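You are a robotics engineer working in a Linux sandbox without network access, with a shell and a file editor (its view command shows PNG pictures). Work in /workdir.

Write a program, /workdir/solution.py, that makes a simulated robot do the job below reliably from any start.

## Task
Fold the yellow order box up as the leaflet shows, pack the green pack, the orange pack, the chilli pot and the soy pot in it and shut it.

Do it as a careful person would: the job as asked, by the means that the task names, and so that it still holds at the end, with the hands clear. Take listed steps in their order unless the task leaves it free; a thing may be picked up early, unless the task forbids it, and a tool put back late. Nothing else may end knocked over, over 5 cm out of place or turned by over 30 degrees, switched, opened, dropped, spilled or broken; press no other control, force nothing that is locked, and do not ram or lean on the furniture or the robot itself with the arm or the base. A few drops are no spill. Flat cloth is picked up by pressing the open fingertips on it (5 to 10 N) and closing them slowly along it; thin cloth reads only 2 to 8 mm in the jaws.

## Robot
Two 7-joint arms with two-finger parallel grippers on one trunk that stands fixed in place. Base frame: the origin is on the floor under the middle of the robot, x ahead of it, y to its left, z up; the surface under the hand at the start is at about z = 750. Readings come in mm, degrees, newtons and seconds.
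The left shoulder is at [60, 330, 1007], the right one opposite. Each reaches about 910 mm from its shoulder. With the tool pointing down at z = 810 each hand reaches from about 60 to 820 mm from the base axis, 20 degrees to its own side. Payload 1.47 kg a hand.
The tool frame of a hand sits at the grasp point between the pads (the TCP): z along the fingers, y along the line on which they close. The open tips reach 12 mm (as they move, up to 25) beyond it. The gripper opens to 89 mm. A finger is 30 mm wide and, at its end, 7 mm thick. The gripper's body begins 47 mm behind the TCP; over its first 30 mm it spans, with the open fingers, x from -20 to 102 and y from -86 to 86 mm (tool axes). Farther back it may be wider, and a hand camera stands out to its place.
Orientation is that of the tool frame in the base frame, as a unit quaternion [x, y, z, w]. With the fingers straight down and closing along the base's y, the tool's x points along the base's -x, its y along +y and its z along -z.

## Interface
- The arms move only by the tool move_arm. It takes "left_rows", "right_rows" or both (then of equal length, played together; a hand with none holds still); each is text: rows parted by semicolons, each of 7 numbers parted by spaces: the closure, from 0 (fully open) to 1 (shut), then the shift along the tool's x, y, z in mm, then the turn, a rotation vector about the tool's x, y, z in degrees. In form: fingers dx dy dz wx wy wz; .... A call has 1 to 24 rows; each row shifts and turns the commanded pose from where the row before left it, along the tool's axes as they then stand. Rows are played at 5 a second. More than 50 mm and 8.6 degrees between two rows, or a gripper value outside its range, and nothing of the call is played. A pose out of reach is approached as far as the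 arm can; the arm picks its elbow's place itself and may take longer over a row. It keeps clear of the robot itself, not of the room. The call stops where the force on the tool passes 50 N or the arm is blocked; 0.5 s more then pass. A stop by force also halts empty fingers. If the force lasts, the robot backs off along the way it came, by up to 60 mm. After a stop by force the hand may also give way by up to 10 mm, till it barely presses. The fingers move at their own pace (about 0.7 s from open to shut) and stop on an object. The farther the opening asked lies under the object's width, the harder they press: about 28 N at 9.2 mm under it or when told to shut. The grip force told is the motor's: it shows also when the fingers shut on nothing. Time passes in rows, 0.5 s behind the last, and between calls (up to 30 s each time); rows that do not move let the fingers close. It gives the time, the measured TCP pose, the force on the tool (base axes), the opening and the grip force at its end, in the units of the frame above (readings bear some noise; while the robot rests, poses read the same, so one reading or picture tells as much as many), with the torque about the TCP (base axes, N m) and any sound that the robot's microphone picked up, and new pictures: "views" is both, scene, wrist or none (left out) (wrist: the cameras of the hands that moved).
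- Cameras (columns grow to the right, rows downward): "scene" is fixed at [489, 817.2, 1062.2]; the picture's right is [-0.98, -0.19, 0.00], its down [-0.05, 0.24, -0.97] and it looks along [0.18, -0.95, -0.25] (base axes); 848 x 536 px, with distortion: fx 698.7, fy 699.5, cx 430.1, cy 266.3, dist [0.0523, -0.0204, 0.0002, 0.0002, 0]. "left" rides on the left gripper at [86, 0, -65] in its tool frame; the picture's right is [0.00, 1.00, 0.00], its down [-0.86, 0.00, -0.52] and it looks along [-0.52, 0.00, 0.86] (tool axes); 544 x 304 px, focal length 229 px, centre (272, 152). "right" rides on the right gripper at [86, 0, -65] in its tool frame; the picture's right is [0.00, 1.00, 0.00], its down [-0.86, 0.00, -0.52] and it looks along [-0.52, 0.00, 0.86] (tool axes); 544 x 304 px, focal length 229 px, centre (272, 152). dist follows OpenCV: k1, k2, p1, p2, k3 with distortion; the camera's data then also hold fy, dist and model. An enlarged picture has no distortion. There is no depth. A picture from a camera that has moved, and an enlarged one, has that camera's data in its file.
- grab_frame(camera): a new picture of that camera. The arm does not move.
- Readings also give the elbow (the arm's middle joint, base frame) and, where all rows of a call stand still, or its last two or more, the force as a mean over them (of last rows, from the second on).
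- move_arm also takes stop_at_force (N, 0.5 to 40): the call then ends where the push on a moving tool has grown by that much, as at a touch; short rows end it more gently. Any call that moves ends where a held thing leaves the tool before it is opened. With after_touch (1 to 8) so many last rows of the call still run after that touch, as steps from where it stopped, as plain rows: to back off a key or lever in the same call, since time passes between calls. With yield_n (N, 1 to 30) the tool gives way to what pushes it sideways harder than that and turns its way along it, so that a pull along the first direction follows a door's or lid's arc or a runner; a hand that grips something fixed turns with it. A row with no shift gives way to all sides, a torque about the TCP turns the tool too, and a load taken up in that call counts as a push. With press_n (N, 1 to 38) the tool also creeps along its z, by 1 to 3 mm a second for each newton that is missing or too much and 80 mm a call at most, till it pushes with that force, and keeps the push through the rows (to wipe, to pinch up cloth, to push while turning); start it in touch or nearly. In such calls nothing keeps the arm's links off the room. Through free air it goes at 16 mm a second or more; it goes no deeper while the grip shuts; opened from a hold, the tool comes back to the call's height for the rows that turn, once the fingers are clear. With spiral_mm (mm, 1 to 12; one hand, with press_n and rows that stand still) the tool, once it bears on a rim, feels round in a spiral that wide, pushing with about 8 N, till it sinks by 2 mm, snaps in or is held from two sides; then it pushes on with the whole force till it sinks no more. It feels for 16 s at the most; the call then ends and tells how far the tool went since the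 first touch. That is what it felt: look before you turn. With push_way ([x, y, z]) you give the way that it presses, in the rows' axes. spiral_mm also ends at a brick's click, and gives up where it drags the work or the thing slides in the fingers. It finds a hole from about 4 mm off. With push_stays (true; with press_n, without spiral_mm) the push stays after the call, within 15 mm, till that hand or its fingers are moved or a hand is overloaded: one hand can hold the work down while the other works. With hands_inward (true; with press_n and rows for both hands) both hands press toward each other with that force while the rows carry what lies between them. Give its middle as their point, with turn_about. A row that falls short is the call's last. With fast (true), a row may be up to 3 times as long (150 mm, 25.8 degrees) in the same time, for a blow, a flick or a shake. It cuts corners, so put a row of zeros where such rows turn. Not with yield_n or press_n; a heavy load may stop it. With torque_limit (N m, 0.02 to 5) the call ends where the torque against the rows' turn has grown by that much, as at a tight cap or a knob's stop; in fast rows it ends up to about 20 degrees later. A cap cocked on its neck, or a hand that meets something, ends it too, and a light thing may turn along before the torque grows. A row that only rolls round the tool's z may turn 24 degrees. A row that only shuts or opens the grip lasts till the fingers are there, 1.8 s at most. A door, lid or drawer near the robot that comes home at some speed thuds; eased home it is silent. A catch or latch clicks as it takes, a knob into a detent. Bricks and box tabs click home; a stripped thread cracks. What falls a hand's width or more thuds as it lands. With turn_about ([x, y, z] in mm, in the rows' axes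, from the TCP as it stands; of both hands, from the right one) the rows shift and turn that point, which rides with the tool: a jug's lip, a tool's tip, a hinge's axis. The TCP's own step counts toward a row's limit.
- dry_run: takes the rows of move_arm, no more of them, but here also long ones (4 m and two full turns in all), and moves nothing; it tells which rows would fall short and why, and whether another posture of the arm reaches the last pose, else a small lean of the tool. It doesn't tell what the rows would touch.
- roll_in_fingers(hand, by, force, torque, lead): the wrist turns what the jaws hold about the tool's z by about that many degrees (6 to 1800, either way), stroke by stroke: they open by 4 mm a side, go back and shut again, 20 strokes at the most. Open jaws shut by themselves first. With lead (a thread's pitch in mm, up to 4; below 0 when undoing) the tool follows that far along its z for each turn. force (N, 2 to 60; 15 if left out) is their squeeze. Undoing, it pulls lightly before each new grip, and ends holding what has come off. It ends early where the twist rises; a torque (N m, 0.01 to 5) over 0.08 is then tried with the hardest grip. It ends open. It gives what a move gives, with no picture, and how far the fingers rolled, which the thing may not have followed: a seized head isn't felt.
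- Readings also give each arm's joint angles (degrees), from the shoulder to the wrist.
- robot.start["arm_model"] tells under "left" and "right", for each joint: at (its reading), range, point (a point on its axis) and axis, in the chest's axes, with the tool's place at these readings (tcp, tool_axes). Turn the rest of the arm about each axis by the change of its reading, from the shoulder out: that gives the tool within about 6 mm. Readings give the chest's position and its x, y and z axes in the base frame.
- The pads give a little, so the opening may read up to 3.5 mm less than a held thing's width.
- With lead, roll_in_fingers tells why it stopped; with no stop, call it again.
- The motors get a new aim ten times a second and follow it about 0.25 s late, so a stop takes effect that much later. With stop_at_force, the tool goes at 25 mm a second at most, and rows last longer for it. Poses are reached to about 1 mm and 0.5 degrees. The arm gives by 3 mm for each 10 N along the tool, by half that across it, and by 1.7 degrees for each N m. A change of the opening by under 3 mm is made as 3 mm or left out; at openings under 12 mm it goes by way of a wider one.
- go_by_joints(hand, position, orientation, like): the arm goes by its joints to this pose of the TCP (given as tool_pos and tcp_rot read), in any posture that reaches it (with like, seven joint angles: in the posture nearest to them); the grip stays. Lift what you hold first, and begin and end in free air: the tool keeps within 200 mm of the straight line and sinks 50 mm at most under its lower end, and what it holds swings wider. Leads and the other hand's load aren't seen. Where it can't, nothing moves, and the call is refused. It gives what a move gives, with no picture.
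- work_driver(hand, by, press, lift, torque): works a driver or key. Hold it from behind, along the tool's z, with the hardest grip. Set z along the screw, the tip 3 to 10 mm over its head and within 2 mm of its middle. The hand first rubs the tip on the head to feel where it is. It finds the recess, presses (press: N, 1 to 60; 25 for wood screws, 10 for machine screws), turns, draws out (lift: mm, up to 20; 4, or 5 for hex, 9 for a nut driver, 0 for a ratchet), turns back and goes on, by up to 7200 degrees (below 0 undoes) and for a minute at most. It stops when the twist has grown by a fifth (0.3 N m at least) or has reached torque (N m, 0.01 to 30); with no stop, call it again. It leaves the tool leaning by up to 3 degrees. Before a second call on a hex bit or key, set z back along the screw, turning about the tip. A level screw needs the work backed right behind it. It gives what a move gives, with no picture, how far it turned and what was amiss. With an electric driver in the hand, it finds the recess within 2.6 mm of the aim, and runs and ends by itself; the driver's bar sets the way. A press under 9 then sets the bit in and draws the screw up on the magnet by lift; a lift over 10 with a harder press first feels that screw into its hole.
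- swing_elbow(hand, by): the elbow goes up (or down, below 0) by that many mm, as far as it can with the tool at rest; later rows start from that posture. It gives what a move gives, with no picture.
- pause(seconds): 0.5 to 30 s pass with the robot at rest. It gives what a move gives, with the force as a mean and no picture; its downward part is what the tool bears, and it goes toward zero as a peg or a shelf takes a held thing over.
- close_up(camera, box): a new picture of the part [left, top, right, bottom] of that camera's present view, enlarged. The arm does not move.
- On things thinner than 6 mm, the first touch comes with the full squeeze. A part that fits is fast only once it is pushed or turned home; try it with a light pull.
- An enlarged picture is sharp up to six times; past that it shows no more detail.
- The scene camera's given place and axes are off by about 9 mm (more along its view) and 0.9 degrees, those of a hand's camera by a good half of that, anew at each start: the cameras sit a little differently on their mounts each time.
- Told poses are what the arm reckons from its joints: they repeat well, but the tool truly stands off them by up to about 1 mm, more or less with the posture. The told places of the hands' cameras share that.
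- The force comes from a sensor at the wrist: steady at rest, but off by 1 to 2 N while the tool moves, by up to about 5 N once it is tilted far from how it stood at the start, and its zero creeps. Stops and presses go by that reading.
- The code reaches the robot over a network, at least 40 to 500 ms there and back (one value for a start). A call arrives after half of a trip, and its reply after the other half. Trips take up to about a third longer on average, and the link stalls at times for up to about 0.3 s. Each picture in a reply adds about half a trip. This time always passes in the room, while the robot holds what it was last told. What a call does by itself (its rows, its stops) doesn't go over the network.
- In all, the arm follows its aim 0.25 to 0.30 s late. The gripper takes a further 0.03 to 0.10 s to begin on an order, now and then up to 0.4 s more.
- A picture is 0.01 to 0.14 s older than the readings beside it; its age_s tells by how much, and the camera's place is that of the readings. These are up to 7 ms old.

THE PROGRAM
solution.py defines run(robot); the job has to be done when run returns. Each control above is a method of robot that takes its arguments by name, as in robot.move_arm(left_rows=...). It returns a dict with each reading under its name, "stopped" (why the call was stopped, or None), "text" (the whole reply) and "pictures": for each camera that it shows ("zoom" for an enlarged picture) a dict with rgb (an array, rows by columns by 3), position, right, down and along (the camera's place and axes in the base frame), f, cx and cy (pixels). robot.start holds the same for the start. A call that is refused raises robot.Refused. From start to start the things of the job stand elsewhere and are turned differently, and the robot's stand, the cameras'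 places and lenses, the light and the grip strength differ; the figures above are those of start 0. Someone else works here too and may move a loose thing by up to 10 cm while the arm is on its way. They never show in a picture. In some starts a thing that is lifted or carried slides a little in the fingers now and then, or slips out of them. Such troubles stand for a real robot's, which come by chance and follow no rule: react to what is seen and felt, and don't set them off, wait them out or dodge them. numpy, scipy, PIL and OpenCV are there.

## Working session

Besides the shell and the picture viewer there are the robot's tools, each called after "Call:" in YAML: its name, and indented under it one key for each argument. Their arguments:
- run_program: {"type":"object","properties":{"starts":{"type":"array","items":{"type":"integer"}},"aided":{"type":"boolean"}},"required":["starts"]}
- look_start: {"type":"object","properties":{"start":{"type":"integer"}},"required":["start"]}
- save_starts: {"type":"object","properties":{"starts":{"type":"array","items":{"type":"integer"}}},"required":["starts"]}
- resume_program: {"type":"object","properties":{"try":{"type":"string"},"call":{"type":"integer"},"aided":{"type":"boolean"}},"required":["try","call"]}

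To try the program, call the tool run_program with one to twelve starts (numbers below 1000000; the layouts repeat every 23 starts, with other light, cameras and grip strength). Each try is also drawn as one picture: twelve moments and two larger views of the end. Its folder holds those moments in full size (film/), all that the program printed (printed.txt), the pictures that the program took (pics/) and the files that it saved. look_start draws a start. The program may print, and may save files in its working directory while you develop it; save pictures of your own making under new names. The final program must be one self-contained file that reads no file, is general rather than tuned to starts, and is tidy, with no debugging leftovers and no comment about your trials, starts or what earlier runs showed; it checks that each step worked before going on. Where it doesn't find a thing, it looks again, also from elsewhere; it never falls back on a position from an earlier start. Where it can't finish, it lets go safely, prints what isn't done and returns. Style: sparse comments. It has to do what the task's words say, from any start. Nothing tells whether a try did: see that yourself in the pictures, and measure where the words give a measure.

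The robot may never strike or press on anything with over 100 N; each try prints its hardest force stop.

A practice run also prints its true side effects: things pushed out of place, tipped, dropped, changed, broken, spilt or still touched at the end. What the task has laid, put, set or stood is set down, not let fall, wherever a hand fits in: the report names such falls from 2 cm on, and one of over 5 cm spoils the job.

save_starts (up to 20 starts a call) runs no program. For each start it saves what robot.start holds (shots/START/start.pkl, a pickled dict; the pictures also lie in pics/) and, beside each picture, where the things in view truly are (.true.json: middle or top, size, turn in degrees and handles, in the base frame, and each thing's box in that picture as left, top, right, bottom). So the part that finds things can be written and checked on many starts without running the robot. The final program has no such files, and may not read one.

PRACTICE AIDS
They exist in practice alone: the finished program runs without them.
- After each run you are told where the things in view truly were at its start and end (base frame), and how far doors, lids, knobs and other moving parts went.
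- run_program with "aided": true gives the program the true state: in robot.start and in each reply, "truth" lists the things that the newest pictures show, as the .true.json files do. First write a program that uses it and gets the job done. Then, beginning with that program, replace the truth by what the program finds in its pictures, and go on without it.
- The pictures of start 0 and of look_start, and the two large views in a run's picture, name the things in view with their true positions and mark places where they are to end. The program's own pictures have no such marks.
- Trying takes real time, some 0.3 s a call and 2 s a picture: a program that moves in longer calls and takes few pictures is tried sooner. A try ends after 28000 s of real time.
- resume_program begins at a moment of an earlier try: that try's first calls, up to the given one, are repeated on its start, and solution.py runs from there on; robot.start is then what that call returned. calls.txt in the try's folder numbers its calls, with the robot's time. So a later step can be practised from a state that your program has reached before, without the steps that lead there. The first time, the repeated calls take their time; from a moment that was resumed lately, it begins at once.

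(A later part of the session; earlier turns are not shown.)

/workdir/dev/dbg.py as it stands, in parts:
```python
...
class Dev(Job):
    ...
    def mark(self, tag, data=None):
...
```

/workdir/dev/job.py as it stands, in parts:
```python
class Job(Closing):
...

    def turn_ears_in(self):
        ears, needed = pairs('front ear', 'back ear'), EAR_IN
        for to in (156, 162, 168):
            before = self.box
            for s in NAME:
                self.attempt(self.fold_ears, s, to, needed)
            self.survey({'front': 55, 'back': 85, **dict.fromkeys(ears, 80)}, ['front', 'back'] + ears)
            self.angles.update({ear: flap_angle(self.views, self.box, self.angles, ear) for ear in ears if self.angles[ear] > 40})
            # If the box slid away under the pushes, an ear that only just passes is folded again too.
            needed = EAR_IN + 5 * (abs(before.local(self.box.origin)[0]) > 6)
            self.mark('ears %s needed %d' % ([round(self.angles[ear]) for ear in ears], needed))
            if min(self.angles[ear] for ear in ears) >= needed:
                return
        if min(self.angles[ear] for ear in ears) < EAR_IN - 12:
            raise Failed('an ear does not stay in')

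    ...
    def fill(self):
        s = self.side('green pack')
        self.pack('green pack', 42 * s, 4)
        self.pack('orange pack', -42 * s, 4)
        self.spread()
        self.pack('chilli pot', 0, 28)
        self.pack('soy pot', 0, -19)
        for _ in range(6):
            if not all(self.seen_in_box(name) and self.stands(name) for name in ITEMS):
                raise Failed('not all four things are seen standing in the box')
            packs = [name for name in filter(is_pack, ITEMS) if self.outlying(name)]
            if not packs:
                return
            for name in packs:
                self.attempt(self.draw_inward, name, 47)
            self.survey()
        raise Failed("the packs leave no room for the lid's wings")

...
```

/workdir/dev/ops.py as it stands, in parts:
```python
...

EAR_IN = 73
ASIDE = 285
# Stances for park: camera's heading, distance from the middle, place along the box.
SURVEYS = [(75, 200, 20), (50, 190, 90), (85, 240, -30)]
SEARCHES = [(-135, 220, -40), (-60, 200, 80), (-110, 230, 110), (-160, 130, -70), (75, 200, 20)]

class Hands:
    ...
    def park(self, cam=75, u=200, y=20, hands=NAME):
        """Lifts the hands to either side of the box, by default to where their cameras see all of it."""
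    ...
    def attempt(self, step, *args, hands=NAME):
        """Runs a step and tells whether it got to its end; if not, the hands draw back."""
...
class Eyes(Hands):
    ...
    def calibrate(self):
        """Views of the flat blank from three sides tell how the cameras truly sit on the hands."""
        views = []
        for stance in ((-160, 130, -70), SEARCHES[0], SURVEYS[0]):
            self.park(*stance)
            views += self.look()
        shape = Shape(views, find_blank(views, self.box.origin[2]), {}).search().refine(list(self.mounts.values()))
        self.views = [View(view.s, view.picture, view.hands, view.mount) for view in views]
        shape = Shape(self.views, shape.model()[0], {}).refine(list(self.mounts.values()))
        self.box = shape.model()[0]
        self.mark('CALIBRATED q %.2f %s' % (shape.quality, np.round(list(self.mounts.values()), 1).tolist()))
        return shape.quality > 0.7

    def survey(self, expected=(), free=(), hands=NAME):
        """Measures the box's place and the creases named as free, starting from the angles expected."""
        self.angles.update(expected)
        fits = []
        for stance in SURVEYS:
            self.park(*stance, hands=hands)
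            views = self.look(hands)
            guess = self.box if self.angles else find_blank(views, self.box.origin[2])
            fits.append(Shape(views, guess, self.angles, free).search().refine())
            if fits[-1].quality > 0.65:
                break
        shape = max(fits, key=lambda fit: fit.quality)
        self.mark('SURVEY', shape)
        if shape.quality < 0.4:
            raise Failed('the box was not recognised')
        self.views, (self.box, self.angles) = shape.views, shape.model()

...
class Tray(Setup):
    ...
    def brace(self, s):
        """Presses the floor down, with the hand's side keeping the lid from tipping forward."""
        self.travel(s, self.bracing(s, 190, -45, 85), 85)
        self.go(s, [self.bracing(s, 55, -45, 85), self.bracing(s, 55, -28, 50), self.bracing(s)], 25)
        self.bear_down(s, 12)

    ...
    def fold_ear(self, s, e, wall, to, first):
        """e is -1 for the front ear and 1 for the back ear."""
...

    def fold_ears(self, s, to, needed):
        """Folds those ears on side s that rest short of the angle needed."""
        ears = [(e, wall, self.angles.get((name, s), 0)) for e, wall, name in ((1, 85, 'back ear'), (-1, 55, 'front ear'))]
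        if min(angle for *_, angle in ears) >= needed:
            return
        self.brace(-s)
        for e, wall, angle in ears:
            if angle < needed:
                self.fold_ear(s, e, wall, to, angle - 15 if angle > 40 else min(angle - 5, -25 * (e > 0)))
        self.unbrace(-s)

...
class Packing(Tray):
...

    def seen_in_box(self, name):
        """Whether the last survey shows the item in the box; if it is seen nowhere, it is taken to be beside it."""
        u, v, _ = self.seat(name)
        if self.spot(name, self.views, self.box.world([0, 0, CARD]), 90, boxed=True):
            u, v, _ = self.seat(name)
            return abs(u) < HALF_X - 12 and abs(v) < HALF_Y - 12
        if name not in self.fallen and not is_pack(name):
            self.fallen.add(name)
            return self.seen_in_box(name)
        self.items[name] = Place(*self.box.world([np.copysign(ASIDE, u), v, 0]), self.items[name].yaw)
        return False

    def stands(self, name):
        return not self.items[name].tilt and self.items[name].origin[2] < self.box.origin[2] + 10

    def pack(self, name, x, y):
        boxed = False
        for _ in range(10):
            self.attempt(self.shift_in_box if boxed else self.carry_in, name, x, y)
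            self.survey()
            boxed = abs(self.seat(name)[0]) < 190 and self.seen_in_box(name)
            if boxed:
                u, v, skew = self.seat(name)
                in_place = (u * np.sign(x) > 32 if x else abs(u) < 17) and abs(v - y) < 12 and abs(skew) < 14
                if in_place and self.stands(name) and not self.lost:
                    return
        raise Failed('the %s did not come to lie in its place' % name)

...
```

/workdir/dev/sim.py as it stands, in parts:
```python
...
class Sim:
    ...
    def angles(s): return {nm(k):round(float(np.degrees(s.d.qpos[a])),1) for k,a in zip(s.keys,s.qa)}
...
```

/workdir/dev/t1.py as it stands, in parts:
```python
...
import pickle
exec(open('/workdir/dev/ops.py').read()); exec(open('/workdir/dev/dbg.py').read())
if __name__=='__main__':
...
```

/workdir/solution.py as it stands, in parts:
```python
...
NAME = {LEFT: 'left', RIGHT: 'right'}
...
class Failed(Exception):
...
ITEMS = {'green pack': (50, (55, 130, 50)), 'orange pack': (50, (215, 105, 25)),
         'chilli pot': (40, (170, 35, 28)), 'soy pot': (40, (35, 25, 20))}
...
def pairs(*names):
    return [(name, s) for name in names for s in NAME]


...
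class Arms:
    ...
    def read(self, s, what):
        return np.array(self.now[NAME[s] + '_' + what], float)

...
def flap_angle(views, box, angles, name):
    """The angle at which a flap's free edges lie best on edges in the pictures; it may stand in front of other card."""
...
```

```bash
cd /workdir && mkdir -p bak12 && cp dev/{lib,see,ops,job,dbg}.py bak12/ && cat dev/ed.py && grep -h -A30 '## shutting' runs/05[125]_*/log.txt | grep -o 'SURVEY.* lid [0-9]*/[0-9?]*' | awk '{print $NF}' | sort | uniq -c | tr '\n' ';'
python3 - <<'E'
import re
def sub(path, a, b):
    t=open(path).read(); assert t.count(a)==1,(a,t.count(a)); open(path,'w').write(t.replace(a,b))
o,j='dev/ops.py','dev/job.py'
sub(o,'EAR_IN = 73','EAR_IN = 77')
sub(o,'''SURVEYS = [(75, 200, 20), (50, 190, 90), (85, 240, -30)]
SEARCHES = [(-135, 220, -40), (-60, 200, 80), (-110, 230, 110), (-160, 130, -70), (75, 200, 20)]''',
'''BESIDE, OVERHEAD = (75, 200, 20), (-160, 130, -70)
SURVEYS = [BESIDE, (50, 190, 90), (85, 240, -30)]
SEARCHES = [(-135, 220, -40), (-60, 200, 80), (-110, 230, 110), OVERHEAD, BESIDE]''')
sub(o,'for stance in ((-160, 130, -70), SEARCHES[0], SURVEYS[0]):','for stance in (OVERHEAD, SEARCHES[0], BESIDE):')
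sub(o,'def survey(self, expected=(), free=(), hands=NAME):','def survey(self, expected=(), free=(), hands=NAME, stances=SURVEYS):')
sub(o,'''        for stance in SURVEYS:
            self.park(*stance, hands=hands)''','''        for stance in stances:
            self.park(*stance, hands=hands)''')
sub(o,'''    def fold_ears(self, s, to, needed):
        """Folds those ears on side s that rest short of the angle needed."""
        ears = [(e, wall, self.angles.get((name, s), 0)) for e, wall, name in ((1, 85, 'back ear'), (-1, 55, 'front ear'))]
        if min(angle for *_, angle in ears) >= needed:
            return
        self.brace(-s)
        for e, wall, angle in ears:
            if angle < needed:
                self.fold_ear(s, e, wall, to, angle - 15 if angle > 40 else min(angle - 5, -25 * (e > 0)))''',
'''    def fold_ears(self, s, extra):
        """Folds those ears on side s that rest so far out that the rising side wall would jam under them."""
        ears = [(1, 85, 165, self.angles.get(('back ear', s), 0)), (-1, 55, 156, self.angles.get(('front ear', s), 0))]
        if min(angle for *_, angle in ears) >= EAR_IN:
            return
        self.brace(-s)
        for e, wall, to, angle in ears:
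            if angle < EAR_IN:
                self.fold_ear(s, e, wall, to + extra, angle - 15 if angle > 40 else min(angle - 5, -25 * (e > 0)))''')
sub(o,'''    def seen_in_box(self, name):''','''    def look_into_box(self, overhead=False):
        """Surveys only from where the lid does not hide what is in the box."""
        self.survey(stances=[OVERHEAD, BESIDE] if overhead else [BESIDE, OVERHEAD])
        self.park()

    def seen_in_box(self, name):''')
sub(o,'''    def pack(self, name, x, y):
        boxed = False
        for _ in range(10):
            self.attempt(self.shift_in_box if boxed else self.carry_in, name, x, y)
            self.survey()''','''    def all_packed(self):
        return all(self.seen_in_box(name) and self.stands(name) for name in ITEMS)

    def pack(self, name, x, y):
        boxed = False
        for _ in range(10):
            done = self.attempt(self.shift_in_box if boxed else self.carry_in, name, x, y)
            self.look_into_box(overhead=not done)''')
t=open(j).read()
a=t.index("    def turn_ears_in"); b=t.index("        if min(self.angles[ear] for ear in ears) < EAR_IN - 12")
t=t[:a]+'''    def turn_ears_in(self):
        ears = pairs('front ear', 'back ear')
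        for extra in (0, 4, 8):
            for s in NAME:
                self.attempt(self.fold_ears, s, extra)
            self.survey({'front': 55, 'back': 85, **dict.fromkeys(ears, 80)}, ['front', 'back'] + ears)
            self.angles.update({ear: flap_angle(self.views, self.box, self.angles, ear) for ear in ears if self.angles[ear] > 40})
            self.mark('ears %s' % [round(self.angles[ear]) for ear in ears])
            if min(self.angles[ear] for ear in ears) >= EAR_IN:
                return
'''+t[b:]
open(j,'w').write(t)
sub(j,'''            if not all(self.seen_in_box(name) and self.stands(name) for name in ITEMS):
                raise Failed('not all four things are seen standing in the box')''','''            if not self.all_packed():
                self.look_into_box(overhead=True)
                if not self.all_packed():
                    raise Failed('not all four things are seen standing in the box')''')
sub(j,'''                self.attempt(self.draw_inward, name, 47)
            self.survey()''','''                self.attempt(self.draw_inward, name, 47)
            self.look_into_box()''')
E
./mkdev; python3 -c "exec(open('solution.py').read())"
```

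```text
class F:
    def __init__(s, name): s.p='/workdir/dev/'+name; s.s=open(s.p).read()
    def __enter__(s): return s
    def __exit__(s, e, *a):
        if not e: open(s.p,'w').write(s.s)
    def sub(s, a, b):
        assert s.s.count(a) == 1, (s.s.count(a), a)
        s.s = s.s.replace(a, b)
    def between(s, a, b, new):
        assert s.s.count(a) == 1, (s.s.count(a), a)
        i = s.s.index(a); j = s.s.index(b, i) if b else len(s.s)
        s.s = s.s[:i] + new + s.s[j:]
      1 40/40;      1 41/40;      1 41/41;      2 41/42;      1 42/41;      1 52/53;      2 53/54;      1 85/91;     24 86/91;
```

Call:
run_program:
  starts: [191,195,157,196,197,198,199,200,201,202]
  aided: true

```text
start 191: the program ran to its end; ended at 1117 s after 462 calls; force stops 0; side effects: none; picture: runs/065_start191/film.png
truly, at the start (base frame, mm): yellow order box middle [404.0, 35.0, 751.0], turned -91.0 degrees; green pack middle [376.0, 365.0, 764.0], turned -74.0 degrees; yellow order box inside top [408.0, 35.0, 752.0], turned -91.0 degrees; orange pack middle [400.0, -249.0, 764.0], turned -84.0 degrees; chilli pot middle [490.0, 389.0, 764.0], turned -97.0 degrees; soy pot middle [499.0, -221.0, 764.0], turned -116.0 degrees; yellow order box right wall top middle [401.0, -123.0, 751.0], turned to 0.0 degrees (shut 90.0, open 0.0); yellow order box right inner wall middle [401.0, -153.0, 751.0], turned to 0.0 degrees (shut 90.0, open 0.0); yellow order box right outer wall middle [402.0, -92.0, 751.0], turned to -0.0 degrees (shut 90.0, open 0.0); yellow order box right back ear middle [487.0, -88.0, 751.0], turned to 0.0 degrees (shut 90.0, open 0.0); yellow order box right front ear middle [316.0, -86.0, 751.0], turned to -0.0 degrees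 (shut 90.0, open 0.0); yellow order box right lid wing middle [577.0, -80.0, 751.0], turned to 0.0 degrees (shut 90.0, open 0.0); yellow order box back wall middle [491.0, 33.0, 751.0], turned to -0.0 degrees (shut 90.0, open 0.0); yellow order box front wall middle [317.0, 36.0, 751.0], turned to 0.0 degrees (shut 90.0, open 0.0); yellow order box lid middle [577.0, 32.0, 751.0], turned to -0.0 degrees (shut 90.0, open 0.0); yellow order box left inner wall middle [407.0, 223.0, 751.0], turned to 0.0 degrees (shut 90.0, open 0.0)
truly, at the end (base frame, mm): yellow order box right wall top middle [486.0, -31.0, 808.0], turned to 91.7 degrees (shut 90.0, open 0.0); yellow order box left wall top middle [479.0, 162.0, 808.0], turned to 89.7 degrees (shut 90.0, open 0.0); yellow order box right outer wall middle [486.0, -33.0, 780.0], turned to 89.5 degrees (shut 90.0, open 0.0); yellow order box right lid wing middle [484.0, -20.0, 785.0], turned to 101.3 degrees (shut 90.0, open 0.0); yellow order box right inner wall middle [486.0, -28.0, 780.0], turned to 87.6 degrees (shut 90.0, open 0.0); yellow order box left outer wall middle [479.0, 164.0, 780.0], turned to 89.6 degrees (shut 90.0, open 0.0); yellow order box left lid wing middle [478.0, 151.0, 785.0], turned to 103.2 degrees (shut 90.0, open 0.0); yellow order box left inner wall middle [480.0, 159.0, 780.0], turned to 90.3 degrees (shut 90.0, open 0.0); yellow order box lid middle [482.0, 66.0, 806.0], turned to 90.8 degrees (shut 90.0, open 0.0); yellow order box back wall middle [540.0, 68.0, 780.0], turned to 91.3 degrees (shut 90.0, open 0.0); yellow order box front wall middle [424.0, 64.0, 779.0], turned to 89.1 degrees (shut 90.0, open 0.0); box leaflet middle [858.0, 101.0, 883.0], turned -105.0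 degrees
truly, parts that move: yellow order box right wall top turns from 90 (shut) to 0 (open) degrees: 0 at the start, -0.3 to 100.1 on the way, 91.7 at the end; yellow order box right inner wall turns from 90 (shut) to 0 (open) degrees: 0 at the start, 0 to 104.2 on the way, 87.6 at the end; yellow order box right outer wall turns from 90 (shut) to 0 (open) degrees: -0 at the start, -0 to 90.4 on the way, 89.5 at the end; yellow order box right back ear turns from 90 (shut) to 0 (open) degrees: 0 at the start, -51.8 to 158.8 on the way, 89.5 at the end; yellow order box right front ear turns from 90 (shut) to 0 (open) degrees: -0 at the start, -0 to 158.1 on the way, 89.5 at the end; yellow order box right lid wing turns from 90 (shut) to 0 (open) degrees: 0 at the start, 0 to 172 on the way, 101.3 at the end; yellow order box back wall turns from 90 (shut) to 0 (open) degrees: -0 at the start, -0 to 160.4 on the way, 91.3 at the end; yellow order box front wall turns from 90 (shut) to 0 (open) degrees: 0 at the start, 0 to 134.4 on the way, 89.1 at the end
The box is folded, packed and shut.

start 195: the program ran to its end; ended at 1161 s after 514 calls; force stops 0; side effects: none; picture: runs/065_start195/film.png
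truly, at the start (base frame, mm): yellow order box middle [463.0, -54.0, 751.0], turned -98.0 degrees; green pack middle [458.0, 266.0, 764.0], turned -79.0 degrees; yellow order box inside top [467.0, -55.0, 752.0], turned -98.0 degrees; orange pack middle [462.0, -354.0, 764.0], turned -81.0 degrees; chilli pot middle [578.0, 300.0, 764.0], turned -102.0 degrees; soy pot middle [580.0, -314.0, 764.0], turned -89.0 degrees; yellow order box left wall top middle [485.0, 102.0, 751.0], turned to 0.0 degrees (shut 90.0, open 0.0); yellow order box left inner wall middle [489.0, 132.0, 751.0], turned to 0.0 degrees (shut 90.0, open 0.0); yellow order box left outer wall middle [481.0, 71.0, 751.0], turned to -0.0 degrees (shut 90.0, open 0.0); yellow order box left front ear middle [395.0, 78.0, 751.0], turned to -0.0 degrees (shut 90.0, open 0.0); yellow order box left back ear middle [565.0, 54.0, 751.0], turned to 0.0 degrees (shut 90.0, open 0.0); yellow order box front wall middle [377.0, -42.0, 751.0], turned to 0.0 degrees (shut 90.0, open 0.0); yellow order box right outer wall middle [446.0, -180.0, 751.0], turned to -0.0 degrees (shut 90.0, open 0.0); yellow order box right wall top middle [441.0, -211.0, 751.0], turned to 0.0 degrees (shut 90.0, open 0.0); yellow order box right inner wall middle [437.0, -241.0, 751.0], turned to 0.0 degrees (shut 90.0, open 0.0); yellow order box right front ear middle [362.0, -163.0, 751.0], turned to -0.0 degrees (shut 90.0, open 0.0)
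truly, at the end (base frame, mm): yellow order box left wall top middle [501.0, 77.0, 808.0], turned to 95.9 degrees (shut 90.0, open 0.0); yellow order box right wall top middle [489.0, -115.0, 808.0], turned to 88.9 degrees (shut 90.0, open 0.0); yellow order box left outer wall middle [502.0, 79.0, 780.0], turned to 89.6 degrees (shut 90.0, open 0.0); yellow order box right outer wall middle [489.0, -117.0, 780.0], turned to 89.5 degrees (shut 90.0, open 0.0); yellow order box right lid wing middle [488.0, -107.0, 785.0], turned to 94.9 degrees (shut 90.0, open 0.0); yellow order box left lid wing middle [499.0, 66.0, 785.0], turned to 103.2 degrees (shut 90.0, open 0.0); yellow order box right inner wall middle [489.0, -112.0, 780.0], turned to 90.6 degrees (shut 90.0, open 0.0); yellow order box left inner wall middle [501.0, 74.0, 779.0], turned to 83.3 degrees (shut 90.0, open 0.0); yellow order box left front ear middle [468.0, 79.0, 778.0], turned to 89.5 degrees (shut 90.0, open 0.0); yellow order box lid middle [495.0, -19.0, 806.0], turned to 90.8 degrees (shut 90.0, open 0.0); yellow order box back wall middle [553.0, -23.0, 780.0], turned to 91.2 degrees (shut 90.0, open 0.0); yellow order box front wall middle [436.0, -15.0, 779.0], turned to 89.2 degrees (shut 90.0, open 0.0); yellow order box tuck flap middle [438.0, -15.0, 778.0], turned to 88.8 degrees (shut 90.0, open 0.0)
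truly, parts that move: yellow order box left wall top turns from 90 (shut) to 0 (open) degrees: 0 at the start, 0 to 103 on the way, 95.9 at the end; yellow order box left inner wall turns from 90 (shut) to 0 (open) degrees: 0 at the start, 0 to 104.5 on the way, 83.3 at the end; yellow order box left outer wall turns from 90 (shut) to 0 (open) degrees: -0 at the start, -0 to 90.3 on the way, 89.6 at the end; yellow order box left front ear turns from 90 (shut) to 0 (open) degrees: -0 at the start, -0 to 158.7 on the way, 89.5 at the end; yellow order box left back ear turns from 90 (shut) to 0 (open) degrees: 0 at the start, -53.2 to 155.7 on the way, 89.5 at the end; yellow order box front wall turns from 90 (shut) to 0 (open) degrees: 0 at the start, 0 to 134.9 on the way, 89.2 at the end; yellow order box right outer wall turns from 90 (shut) to 0 (open) degrees: -0 at the start, -0 to 90.4 on the way, 89.5 at the end; yellow order box right wall top turns from 90 (shut) to 0 (open) degrees: 0 at the start, -0.4 to 98.7 on the way, 88.9 at the end
The green pack slipped out of the fingers.
The box is folded, packed and shut.

start 157: the program ran to its end; ended at 1122 s after 455 calls; force stops 0; side effects: none; picture: runs/065_start157/film.png
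truly, at the start (base frame, mm): yellow order box middle [620.0, -182.0, 751.0], turned -89.0 degrees; green pack middle [575.0, 209.0, 764.0], turned -76.0 degrees; yellow order box inside top [624.0, -182.0, 752.0], turned -89.0 degrees; orange pack middle [612.0, -455.0, 764.0], turned -99.0 degrees; chilli pot middle [718.0, 188.0, 764.0], turned -61.0 degrees; soy pot middle [729.0, -454.0, 764.0], turned -87.0 degrees; yellow order box right front ear middle [537.0, -306.0, 751.0], turned to -0.0 degrees (shut 90.0, open 0.0); yellow order box front wall middle [533.0, -184.0, 751.0], turned to 0.0 degrees (shut 90.0, open 0.0); yellow order box right outer wall middle [623.0, -309.0, 751.0], turned to -0.0 degrees (shut 90.0, open 0.0); yellow order box right wall top middle [624.0, -340.0, 751.0], turned to 0.0 degrees (shut 90.0, open 0.0); yellow order box right inner wall middle [624.0, -370.0, 751.0], turned to 0.0 degrees (shut 90.0, open 0.0); yellow order box right back ear middle [708.0, -302.0, 751.0], turned to 0.0 degrees (shut 90.0, open 0.0); yellow order box left front ear middle [532.0, -62.0, 751.0], turned to -0.0 degrees (shut 90.0, open 0.0); yellow order box back wall middle [707.0, -180.0, 751.0], turned to -0.0 degrees (shut 90.0, open 0.0); yellow order box left outer wall middle [617.0, -55.0, 751.0], turned to -0.0 degrees (shut 90.0, open 0.0); yellow order box left wall top middle [616.0, -24.0, 751.0], turned to 0.0 degrees (shut 90.0, open 0.0)
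truly, at the end (base frame, mm): yellow order box right wall top middle [539.0, -115.0, 808.0], turned to 92.8 degrees (shut 90.0, open 0.0); yellow order box left wall top middle [538.0, 78.0, 808.0], turned to 89.1 degrees (shut 90.0, open 0.0); yellow order box right outer wall middle [539.0, -117.0, 780.0], turned to 89.5 degrees (shut 90.0, open 0.0); yellow order box right lid wing middle [538.0, -106.0, 785.0], turned to 95.8 degrees (shut 90.0, open 0.0); yellow order box left outer wall middle [538.0, 80.0, 780.0], turned to 89.5 degrees (shut 90.0, open 0.0); yellow order box right inner wall middle [539.0, -112.0, 780.0], turned to 86.5 degrees (shut 90.0, open 0.0); yellow order box left lid wing middle [537.0, 67.0, 785.0], turned to 103.2 degrees (shut 90.0, open 0.0); yellow order box left inner wall middle [538.0, 75.0, 780.0], turned to 90.2 degrees (shut 90.0, open 0.0); yellow order box lid middle [539.0, -18.0, 806.0], turned to 90.9 degrees (shut 90.0, open 0.0); yellow order box back wall middle [597.0, -18.0, 780.0], turned to 91.1 degrees (shut 90.0, open 0.0); yellow order box front wall middle [480.0, -19.0, 779.0], turned to 89.3 degrees (shut 90.0, open 0.0)
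truly, parts that move: yellow order box right front ear turns from 90 (shut) to 0 (open) degrees: -0 at the start, -0.1 to 159.4 on the way, 89.5 at the end; yellow order box front wall turns from 90 (shut) to 0 (open) degrees: 0 at the start, 0 to 135.6 on the way, 89.3 at the end; yellow order box right outer wall turns from 90 (shut) to 0 (open) degrees: -0 at the start, -0 to 90.4 on the way, 89.5 at the end; yellow order box right wall top turns from 90 (shut) to 0 (open) degrees: 0 at the start, -0.2 to 99.9 on the way, 92.8 at the end; yellow order box right inner wall turns from 90 (shut) to 0 (open) degrees: 0 at the start, -0.1 to 86.6 on the way, 86.5 at the end; yellow order box right back ear turns from 90 (shut) to 0 (open) degrees: 0 at the start, -50.5 to 155.6 on the way, 89.5 at the end; yellow order box left front ear turns from 90 (shut) to 0 (open) degrees: -0 at the start, -0.1 to 158.9 on the way, 89.5 at the end; yellow order box back wall turns from 90 (shut) to 0 (open) degrees: -0 at the start, -0 to 159.3 on the way, 91.1 at the end
The box is folded, packed and shut.

start 196: the program ran to its end; ended at 1193 s after 461 calls; force stops 0; side effects: none; picture: runs/065_start196/film.png
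truly, at the start (base frame, mm): yellow order box middle [563.0, -90.0, 751.0], turned -109.0 degrees; green pack middle [574.0, 252.0, 764.0], turned -99.0 degrees; yellow order box inside top [567.0, -92.0, 752.0], turned -109.0 degrees; orange pack middle [604.0, -354.0, 764.0], turned -105.0 degrees; chilli pot middle [716.0, 268.0, 764.0], turned -53.0 degrees; soy pot middle [704.0, -352.0, 764.0], turned -103.0 degrees; yellow order box left front ear middle [522.0, 53.0, 751.0], turned to -0.0 degrees (shut 90.0, open 0.0); yellow order box right front ear middle [443.0, -177.0, 751.0], turned to -0.0 degrees (shut 90.0, open 0.0); yellow order box right inner wall middle [502.0, -268.0, 751.0], turned to 0.0 degrees (shut 90.0, open 0.0); yellow order box right wall top middle [512.0, -239.0, 751.0], turned to 0.0 degrees (shut 90.0, open 0.0); yellow order box right outer wall middle [522.0, -210.0, 751.0], turned to -0.0 degrees (shut 90.0, open 0.0); yellow order box left wall top middle [615.0, 59.0, 751.0], turned to 0.0 degrees (shut 90.0, open 0.0); yellow order box left inner wall middle [625.0, 87.0, 751.0], turned to 0.0 degrees (shut 90.0, open 0.0); yellow order box left outer wall middle [605.0, 30.0, 751.0], turned to -0.0 degrees (shut 90.0, open 0.0); yellow order box front wall middle [481.0, -62.0, 751.0], turned to 0.0 degrees (shut 90.0, open 0.0); yellow order box right back ear middle [604.0, -233.0, 751.0], turned to 0.0 degrees (shut 90.0, open 0.0)
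truly, at the end (base frame, mm): yellow order box right wall top middle [535.0, -121.0, 808.0], turned to 95.4 degrees (shut 90.0, open 0.0); yellow order box left wall top middle [554.0, 71.0, 808.0], turned to 93.3 degrees (shut 90.0, open 0.0); yellow order box right outer wall middle [534.0, -123.0, 780.0], turned to 89.6 degrees (shut 90.0, open 0.0); yellow order box right lid wing middle [534.0, -112.0, 785.0], turned to 96.4 degrees (shut 90.0, open 0.0); yellow order box left outer wall middle [554.0, 73.0, 780.0], turned to 89.6 degrees (shut 90.0, open 0.0); yellow order box right inner wall middle [535.0, -118.0, 780.0], turned to 84.0 degrees (shut 90.0, open 0.0); yellow order box left lid wing middle [552.0, 60.0, 785.0], turned to 103.3 degrees (shut 90.0, open 0.0); yellow order box left inner wall middle [554.0, 68.0, 780.0], turned to 86.8 degrees (shut 90.0, open 0.0); yellow order box lid middle [544.0, -25.0, 806.0], turned to 91.0 degrees (shut 90.0, open 0.0); yellow order box back wall middle [602.0, -31.0, 780.0], turned to 91.1 degrees (shut 90.0, open 0.0); yellow order box front wall middle [486.0, -19.0, 779.0], turned to 89.3 degrees (shut 90.0, open 0.0); yellow order box tuck flap middle [488.0, -19.0, 778.0], turned to 88.6 degrees (shut 90.0, open 0.0)
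truly, parts that move: yellow order box left front ear turns from 90 (shut) to 0 (open) degrees: -0 at the start, -0.1 to 160.4 on the way, 89.5 at the end; yellow order box right front ear turns from 90 (shut) to 0 (open) degrees: -0 at the start, -0.1 to 161.5 on the way, 89.5 at the end; yellow order box right inner wall turns from 90 (shut) to 0 (open) degrees: 0 at the start, -0.2 to 101.2 on the way, 84 at the end; yellow order box right wall top turns from 90 (shut) to 0 (open) degrees: 0 at the start, -0.4 to 102.9 on the way, 95.4 at the end; yellow order box right outer wall turns from 90 (shut) to 0 (open) degrees: -0 at the start, -0 to 90.4 on the way, 89.6 at the end; yellow order box left wall top turns from 90 (shut) to 0 (open) degrees: 0 at the start, 0 to 103.5 on the way, 93.3 at the end; yellow order box left inner wall turns from 90 (shut) to 0 (open) degrees: 0 at the start, 0 to 101.9 on the way, 86.8 at the end; yellow order box left outer wall turns from 90 (shut) to 0 (open) degrees: -0 at the start, -0 to 90.4 on the way, 89.6 at the end
The box is folded, packed and shut.

start 197: the program ran to its end; ended at 1081 s after 447 calls; force stops 0; side effects: none; picture: runs/065_start197/film.png
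truly, at the start (base frame, mm): yellow order box middle [567.0, 32.0, 751.0], turned -98.0 degrees; green pack middle [517.0, 317.0, 764.0], turned -77.0 degrees; yellow order box inside top [571.0, 32.0, 752.0], turned -98.0 degrees; orange pack middle [537.0, -335.0, 764.0], turned -116.0 degrees; chilli pot middle [674.0, 298.0, 764.0], turned -80.0 degrees; soy pot middle [646.0, -359.0, 764.0], turned -61.0 degrees; yellow order box left front ear middle [501.0, 165.0, 751.0], turned to -0.0 degrees (shut 90.0, open 0.0); yellow order box front wall middle [481.0, 45.0, 751.0], turned to 0.0 degrees (shut 90.0, open 0.0); yellow order box left outer wall middle [586.0, 158.0, 751.0], turned to -0.0 degrees (shut 90.0, open 0.0); yellow order box left wall top middle [590.0, 189.0, 751.0], turned to 0.0 degrees (shut 90.0, open 0.0); yellow order box left inner wall middle [595.0, 219.0, 751.0], turned to 0.0 degrees (shut 90.0, open 0.0); yellow order box right front ear middle [465.0, -75.0, 751.0], turned to -0.0 degrees (shut 90.0, open 0.0); yellow order box left back ear middle [670.0, 140.0, 751.0], turned to 0.0 degrees (shut 90.0, open 0.0); yellow order box back wall middle [653.0, 20.0, 751.0], turned to -0.0 degrees (shut 90.0, open 0.0); yellow order box right outer wall middle [548.0, -93.0, 751.0], turned to -0.0 degrees (shut 90.0, open 0.0); yellow order box right wall top middle [544.0, -124.0, 751.0], turned to 0.0 degrees (shut 90.0, open 0.0)
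truly, at the end (base frame, mm): yellow order box left wall top middle [489.0, 72.0, 808.0], turned to 93.3 degrees (shut 90.0, open 0.0); yellow order box right wall top middle [489.0, -120.0, 808.0], turned to 94.1 degrees (shut 90.0, open 0.0); yellow order box left outer wall middle [489.0, 75.0, 780.0], turned to 89.6 degrees (shut 90.0, open 0.0); yellow order box right outer wall middle [489.0, -122.0, 780.0], turned to 89.5 degrees (shut 90.0, open 0.0); yellow order box left lid wing middle [488.0, 61.0, 785.0], turned to 103.2 degrees (shut 90.0, open 0.0); yellow order box right lid wing middle [488.0, -110.0, 785.0], turned to 101.4 degrees (shut 90.0, open 0.0); yellow order box left inner wall middle [489.0, 70.0, 780.0], turned to 86.7 degrees (shut 90.0, open 0.0); yellow order box right inner wall middle [489.0, -117.0, 780.0], turned to 85.2 degrees (shut 90.0, open 0.0); yellow order box lid middle [489.0, -24.0, 806.0], turned to 91.0 degrees (shut 90.0, open 0.0); yellow order box back wall middle [547.0, -24.0, 780.0], turned to 91.0 degrees (shut 90.0, open 0.0); yellow order box front wall middle [430.0, -24.0, 779.0], turned to 89.3 degrees (shut 90.0, open 0.0)
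truly, parts that move: yellow order box left front ear turns from 90 (shut) to 0 (open) degrees: -0 at the start, -0.2 to 158.4 on the way, 89.5 at the end; yellow order box front wall turns from 90 (shut) to 0 (open) degrees: 0 at the start, 0 to 137 on the way, 89.3 at the end; yellow order box left outer wall turns from 90 (shut) to 0 (open) degrees: -0 at the start, -0 to 90.4 on the way, 89.6 at the end; yellow order box left wall top turns from 90 (shut) to 0 (open) degrees: 0 at the start, 0 to 102.5 on the way, 93.3 at the end; yellow order box left inner wall turns from 90 (shut) to 0 (open) degrees: 0 at the start, 0 to 104.8 on the way, 86.7 at the end; yellow order box right front ear turns from 90 (shut) to 0 (open) degrees: -0 at the start, -0.2 to 161.8 on the way, 89.5 at the end; yellow order box left back ear turns from 90 (shut) to 0 (open) degrees: 0 at the start, -64.5 to 159.7 on the way, 89.5 at the end; yellow order box back wall turns from 90 (shut) to 0 (open) degrees: -0 at the start, -0 to 163.5 on the way, 91 at the end
The box is folded, packed and shut.

start 198: the program ran to its end; ended at 1062 s after 429 calls; force stops 0; side effects: none; picture: runs/065_start198/film.png
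truly, at the start (base frame, mm): yellow order box middle [558.0, 54.0, 751.0], turned -106.0 degrees; green pack middle [603.0, 325.0, 764.0], turned -109.0 degrees; yellow order box inside top [562.0, 53.0, 752.0], turned -106.0 degrees; orange pack middle [571.0, -280.0, 764.0], turned -127.0 degrees; chilli pot middle [704.0, 361.0, 764.0], turned -100.0 degrees; soy pot middle [709.0, -263.0, 764.0], turned -94.0 degrees; yellow order box left front ear middle [508.0, 194.0, 751.0], turned to -0.0 degrees (shut 90.0, open 0.0); yellow order box front wall middle [474.0, 77.0, 751.0], turned to 0.0 degrees (shut 90.0, open 0.0); yellow order box left outer wall middle [592.0, 176.0, 751.0], turned to -0.0 degrees (shut 90.0, open 0.0); yellow order box left wall top middle [600.0, 206.0, 751.0], turned to 0.0 degrees (shut 90.0, open 0.0); yellow order box left inner wall middle [608.0, 235.0, 751.0], turned to 0.0 degrees (shut 90.0, open 0.0); yellow order box right front ear middle [443.0, -40.0, 751.0], turned to -0.0 degrees (shut 90.0, open 0.0); yellow order box right inner wall middle [507.0, -127.0, 751.0], turned to 0.0 degrees (shut 90.0, open 0.0); yellow order box right wall top middle [516.0, -98.0, 751.0], turned to 0.0 degrees (shut 90.0, open 0.0); yellow order box right outer wall middle [524.0, -68.0, 751.0], turned to -0.0 degrees (shut 90.0, open 0.0); yellow order box left back ear middle [673.0, 148.0, 751.0], turned to 0.0 degrees (shut 90.0, open 0.0)
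truly, at the end (base frame, mm): yellow order box right wall top middle [538.0, -66.0, 808.0], turned to 89.5 degrees (shut 90.0, open 0.0); yellow order box left wall top middle [544.0, 127.0, 808.0], turned to 89.1 degrees (shut 90.0, open 0.0); yellow order box right outer wall middle [538.0, -68.0, 780.0], turned to 89.5 degrees (shut 90.0, open 0.0); yellow order box left outer wall middle [544.0, 129.0, 780.0], turned to 89.5 degrees (shut 90.0, open 0.0); yellow order box right lid wing middle [537.0, -55.0, 785.0], turned to 101.6 degrees (shut 90.0, open 0.0); yellow order box right inner wall middle [538.0, -63.0, 780.0], turned to 89.8 degrees (shut 90.0, open 0.0); yellow order box left lid wing middle [543.0, 116.0, 785.0], turned to 103.2 degrees (shut 90.0, open 0.0); yellow order box left inner wall middle [544.0, 124.0, 780.0], turned to 90.2 degrees (shut 90.0, open 0.0); yellow order box lid middle [541.0, 31.0, 806.0], turned to 91.0 degrees (shut 90.0, open 0.0); yellow order box back wall middle [599.0, 29.0, 780.0], turned to 91.0 degrees (shut 90.0, open 0.0); yellow order box front wall middle [482.0, 32.0, 779.0], turned to 89.3 degrees (shut 90.0, open 0.0); yellow order box tuck flap middle [485.0, 32.0, 778.0], turned to 88.5 degrees (shut 90.0, open 0.0)
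truly, parts that move: yellow order box left front ear turns from 90 (shut) to 0 (open) degrees: -0 at the start, -0.1 to 160.1 on the way, 89.5 at the end; yellow order box front wall turns from 90 (shut) to 0 (open) degrees: 0 at the start, 0 to 136.5 on the way, 89.3 at the end; yellow order box left outer wall turns from 90 (shut) to 0 (open) degrees: -0 at the start, -0 to 90.4 on the way, 89.5 at the end; yellow order box left wall top turns from 90 (shut) to 0 (open) degrees: 0 at the start, 0 to 103.4 on the way, 89.1 at the end; yellow order box left inner wall turns from 90 (shut) to 0 (open) degrees: 0 at the start, 0 to 91.5 on the way, 90.2 at the end; yellow order box right front ear turns from 90 (shut) to 0 (open) degrees: -0 at the start, -0.1 to 158.8 on the way, 89.5 at the end; yellow order box right inner wall turns from 90 (shut) to 0 (open) degrees: 0 at the start, -0.2 to 90.4 on the way, 89.8 at the end; yellow order box right wall top turns from 90 (shut) to 0 (open) degrees: 0 at the start, -0.3 to 96.8 on the way, 89.5 at the end
The box is folded, packed and shut.

start 199: the program ran to its end; ended at 1072 s after 462 calls; force stops 0; side effects: none; picture: runs/065_start199/film.png
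truly, at the start (base frame, mm): yellow order box middle [462.0, -15.0, 751.0], turned -93.0 degrees; green pack middle [469.0, 332.0, 764.0], turned -81.0 degrees; yellow order box inside top [466.0, -15.0, 752.0], turned -93.0 degrees; orange pack middle [470.0, -276.0, 764.0], turned -63.0 degrees; chilli pot middle [644.0, 312.0, 764.0], turned -120.0 degrees; soy pot middle [597.0, -294.0, 764.0], turned -87.0 degrees; yellow order box left wall top middle [472.0, 143.0, 751.0], turned to 0.0 degrees (shut 90.0, open 0.0); yellow order box left outer wall middle [470.0, 112.0, 751.0], turned to -0.0 degrees (shut 90.0, open 0.0); yellow order box left inner wall middle [473.0, 173.0, 751.0], turned to 0.0 degrees (shut 90.0, open 0.0); yellow order box left front ear middle [384.0, 112.0, 751.0], turned to -0.0 degrees (shut 90.0, open 0.0); yellow order box right wall top middle [453.0, -172.0, 751.0], turned to 0.0 degrees (shut 90.0, open 0.0); yellow order box right inner wall middle [451.0, -203.0, 751.0], turned to 0.0 degrees (shut 90.0, open 0.0); yellow order box right outer wall middle [454.0, -142.0, 751.0], turned to -0.0 degrees (shut 90.0, open 0.0); yellow order box right front ear middle [369.0, -131.0, 751.0], turned to -0.0 degrees (shut 90.0, open 0.0); yellow order box left back ear middle [555.0, 101.0, 751.0], turned to 0.0 degrees (shut 90.0, open 0.0); yellow order box right back ear middle [540.0, -142.0, 751.0], turned to 0.0 degrees (shut 90.0, open 0.0)
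truly, at the end (base frame, mm): yellow order box right wall top middle [485.0, -75.0, 808.0], turned to 88.3 degrees (shut 90.0, open 0.0); yellow order box left wall top middle [477.0, 118.0, 808.0], turned to 88.2 degrees (shut 90.0, open 0.0); yellow order box right outer wall middle [485.0, -77.0, 780.0], turned to 89.5 degrees (shut 90.0, open 0.0); yellow order box right lid wing middle [484.0, -66.0, 785.0], turned to 95.5 degrees (shut 90.0, open 0.0); yellow order box left outer wall middle [477.0, 120.0, 780.0], turned to 89.5 degrees (shut 90.0, open 0.0); yellow order box right inner wall middle [485.0, -72.0, 780.0], turned to 91.0 degrees (shut 90.0, open 0.0); yellow order box left lid wing middle [476.0, 106.0, 785.0], turned to 103.2 degrees (shut 90.0, open 0.0); yellow order box left inner wall middle [477.0, 115.0, 780.0], turned to 91.4 degrees (shut 90.0, open 0.0); yellow order box lid middle [481.0, 22.0, 806.0], turned to 91.0 degrees (shut 90.0, open 0.0); yellow order box back wall middle [539.0, 24.0, 780.0], turned to 91.0 degrees (shut 90.0, open 0.0); yellow order box front wall middle [422.0, 19.0, 779.0], turned to 89.3 degrees (shut 90.0, open 0.0)
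truly, parts that move: yellow order box left wall top turns from 90 (shut) to 0 (open) degrees: 0 at the start, 0 to 103.5 on the way, 88.2 at the end; yellow order box left outer wall turns from 90 (shut) to 0 (open) degrees: -0 at the start, -0 to 90.4 on the way, 89.5 at the end; yellow order box left inner wall turns from 90 (shut) to 0 (open) degrees: 0 at the start, 0 to 92.1 on the way, 91.4 at the end; yellow order box left front ear turns from 90 (shut) to 0 (open) degrees: -0 at the start, -0.1 to 158.4 on the way, 89.5 at the end; yellow order box right wall top turns from 90 (shut) to 0 (open) degrees: 0 at the start, -0.3 to 96 on the way, 88.3 at the end; yellow order box right inner wall turns from 90 (shut) to 0 (open) degrees: 0 at the start, -0.4 to 92.1 on the way, 91 at the end; yellow order box right outer wall turns from 90 (shut) to 0 (open) degrees: -0 at the start, -0.1 to 90.4 on the way, 89.5 at the end; yellow order box right front ear turns from 90 (shut) to 0 (open) degrees: -0 at the start, -0.1 to 157 on the way, 89.5 at the end
The box is folded, packed and shut.

start 200: the program ran to its end; ended at 1218 s after 467 calls; force stops 0; side effects: none; picture: runs/065_start200/film.png
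truly, at the start (base frame, mm): yellow order box middle [590.0, -24.0, 751.0], turned -124.0 degrees; green pack middle [600.0, 264.0, 764.0], turned -64.0 degrees; yellow order box inside top [594.0, -27.0, 752.0], turned -124.0 degrees; orange pack middle [607.0, -394.0, 764.0], turned -101.0 degrees; chilli pot middle [692.0, 256.0, 764.0], turned -91.0 degrees; soy pot middle [705.0, -406.0, 764.0], turned -98.0 degrees; yellow order box front wall middle [519.0, 24.0, 751.0], turned to 0.0 degrees (shut 90.0, open 0.0); yellow order box left front ear middle [588.0, 124.0, 751.0], turned to -0.0 degrees (shut 90.0, open 0.0); yellow order box right inner wall middle [485.0, -180.0, 751.0], turned to 0.0 degrees (shut 90.0, open 0.0); yellow order box right wall top middle [502.0, -155.0, 751.0], turned to 0.0 degrees (shut 90.0, open 0.0); yellow order box right outer wall middle [519.0, -130.0, 751.0], turned to -0.0 degrees (shut 90.0, open 0.0); yellow order box right front ear middle [451.0, -77.0, 751.0], turned to -0.0 degrees (shut 90.0, open 0.0); yellow order box left outer wall middle [662.0, 81.0, 751.0], turned to -0.0 degrees (shut 90.0, open 0.0); yellow order box left wall top middle [679.0, 106.0, 751.0], turned to 0.0 degrees (shut 90.0, open 0.0); yellow order box right back ear middle [593.0, -173.0, 751.0], turned to 0.0 degrees (shut 90.0, open 0.0); yellow order box left inner wall middle [696.0, 131.0, 751.0], turned to 0.0 degrees (shut 90.0, open 0.0)
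truly, at the end (base frame, mm): yellow order box right wall top middle [535.0, -115.0, 808.0], turned to 91.0 degrees (shut 90.0, open 0.0); yellow order box left wall top middle [541.0, 77.0, 808.0], turned to 89.1 degrees (shut 90.0, open 0.0); yellow order box right outer wall middle [535.0, -117.0, 780.0], turned to 89.6 degrees (shut 90.0, open 0.0); yellow order box left outer wall middle [541.0, 80.0, 780.0], turned to 89.5 degrees (shut 90.0, open 0.0); yellow order box right lid wing middle [534.0, -106.0, 785.0], turned to 96.5 degrees (shut 90.0, open 0.0); yellow order box left lid wing middle [539.0, 66.0, 785.0], turned to 103.2 degrees (shut 90.0, open 0.0); yellow order box right inner wall middle [535.0, -113.0, 780.0], turned to 89.1 degrees (shut 90.0, open 0.0); yellow order box left inner wall middle [541.0, 74.0, 780.0], turned to 90.2 degrees (shut 90.0, open 0.0); yellow order box left front ear middle [508.0, 78.0, 778.0], turned to 89.5 degrees (shut 90.0, open 0.0); yellow order box lid middle [538.0, -19.0, 806.0], turned to 90.9 degrees (shut 90.0, open 0.0); yellow order box back wall middle [596.0, -21.0, 780.0], turned to 91.1 degrees (shut 90.0, open 0.0); yellow order box front wall middle [479.0, -17.0, 779.0], turned to 89.3 degrees (shut 90.0, open 0.0); yellow order box tuck flap middle [481.0, -17.0, 778.0], turned to 88.6 degrees (shut 90.0, open 0.0)
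truly, parts that move: yellow order box front wall turns from 90 (shut) to 0 (open) degrees: 0 at the start, 0 to 134.3 on the way, 89.3 at the end; yellow order box left front ear turns from 90 (shut) to 0 (open) degrees: -0 at the start, -0 to 158.9 on the way, 89.5 at the end; yellow order box right inner wall turns from 90 (shut) to 0 (open) degrees: 0 at the start, -0.2 to 90.7 on the way, 89.1 at the end; yellow order box right wall top turns from 90 (shut) to 0 (open) degrees: 0 at the start, -0.3 to 103.3 on the way, 91 at the end; yellow order box right outer wall turns from 90 (shut) to 0 (open) degrees: -0 at the start, -0.1 to 90.4 on the way, 89.6 at the end; yellow order box right front ear turns from 90 (shut) to 0 (open) degrees: -0 at the start, -0 to 159.6 on the way, 89.5 at the end; yellow order box left outer wall turns from 90 (shut) to 0 (open) degrees: -0 at the start, -0 to 90.4 on the way, 89.5 at the end; yellow order box left wall top turns from 90 (shut) to 0 (open) degrees: 0 at the start, 0 to 103.4 on the way, 89.1 at the end
The box is folded, packed and shut.

start 201: the program ran to its end; ended at 1151 s after 463 calls; force stops 0; side effects: none; picture: runs/065_start201/film.png
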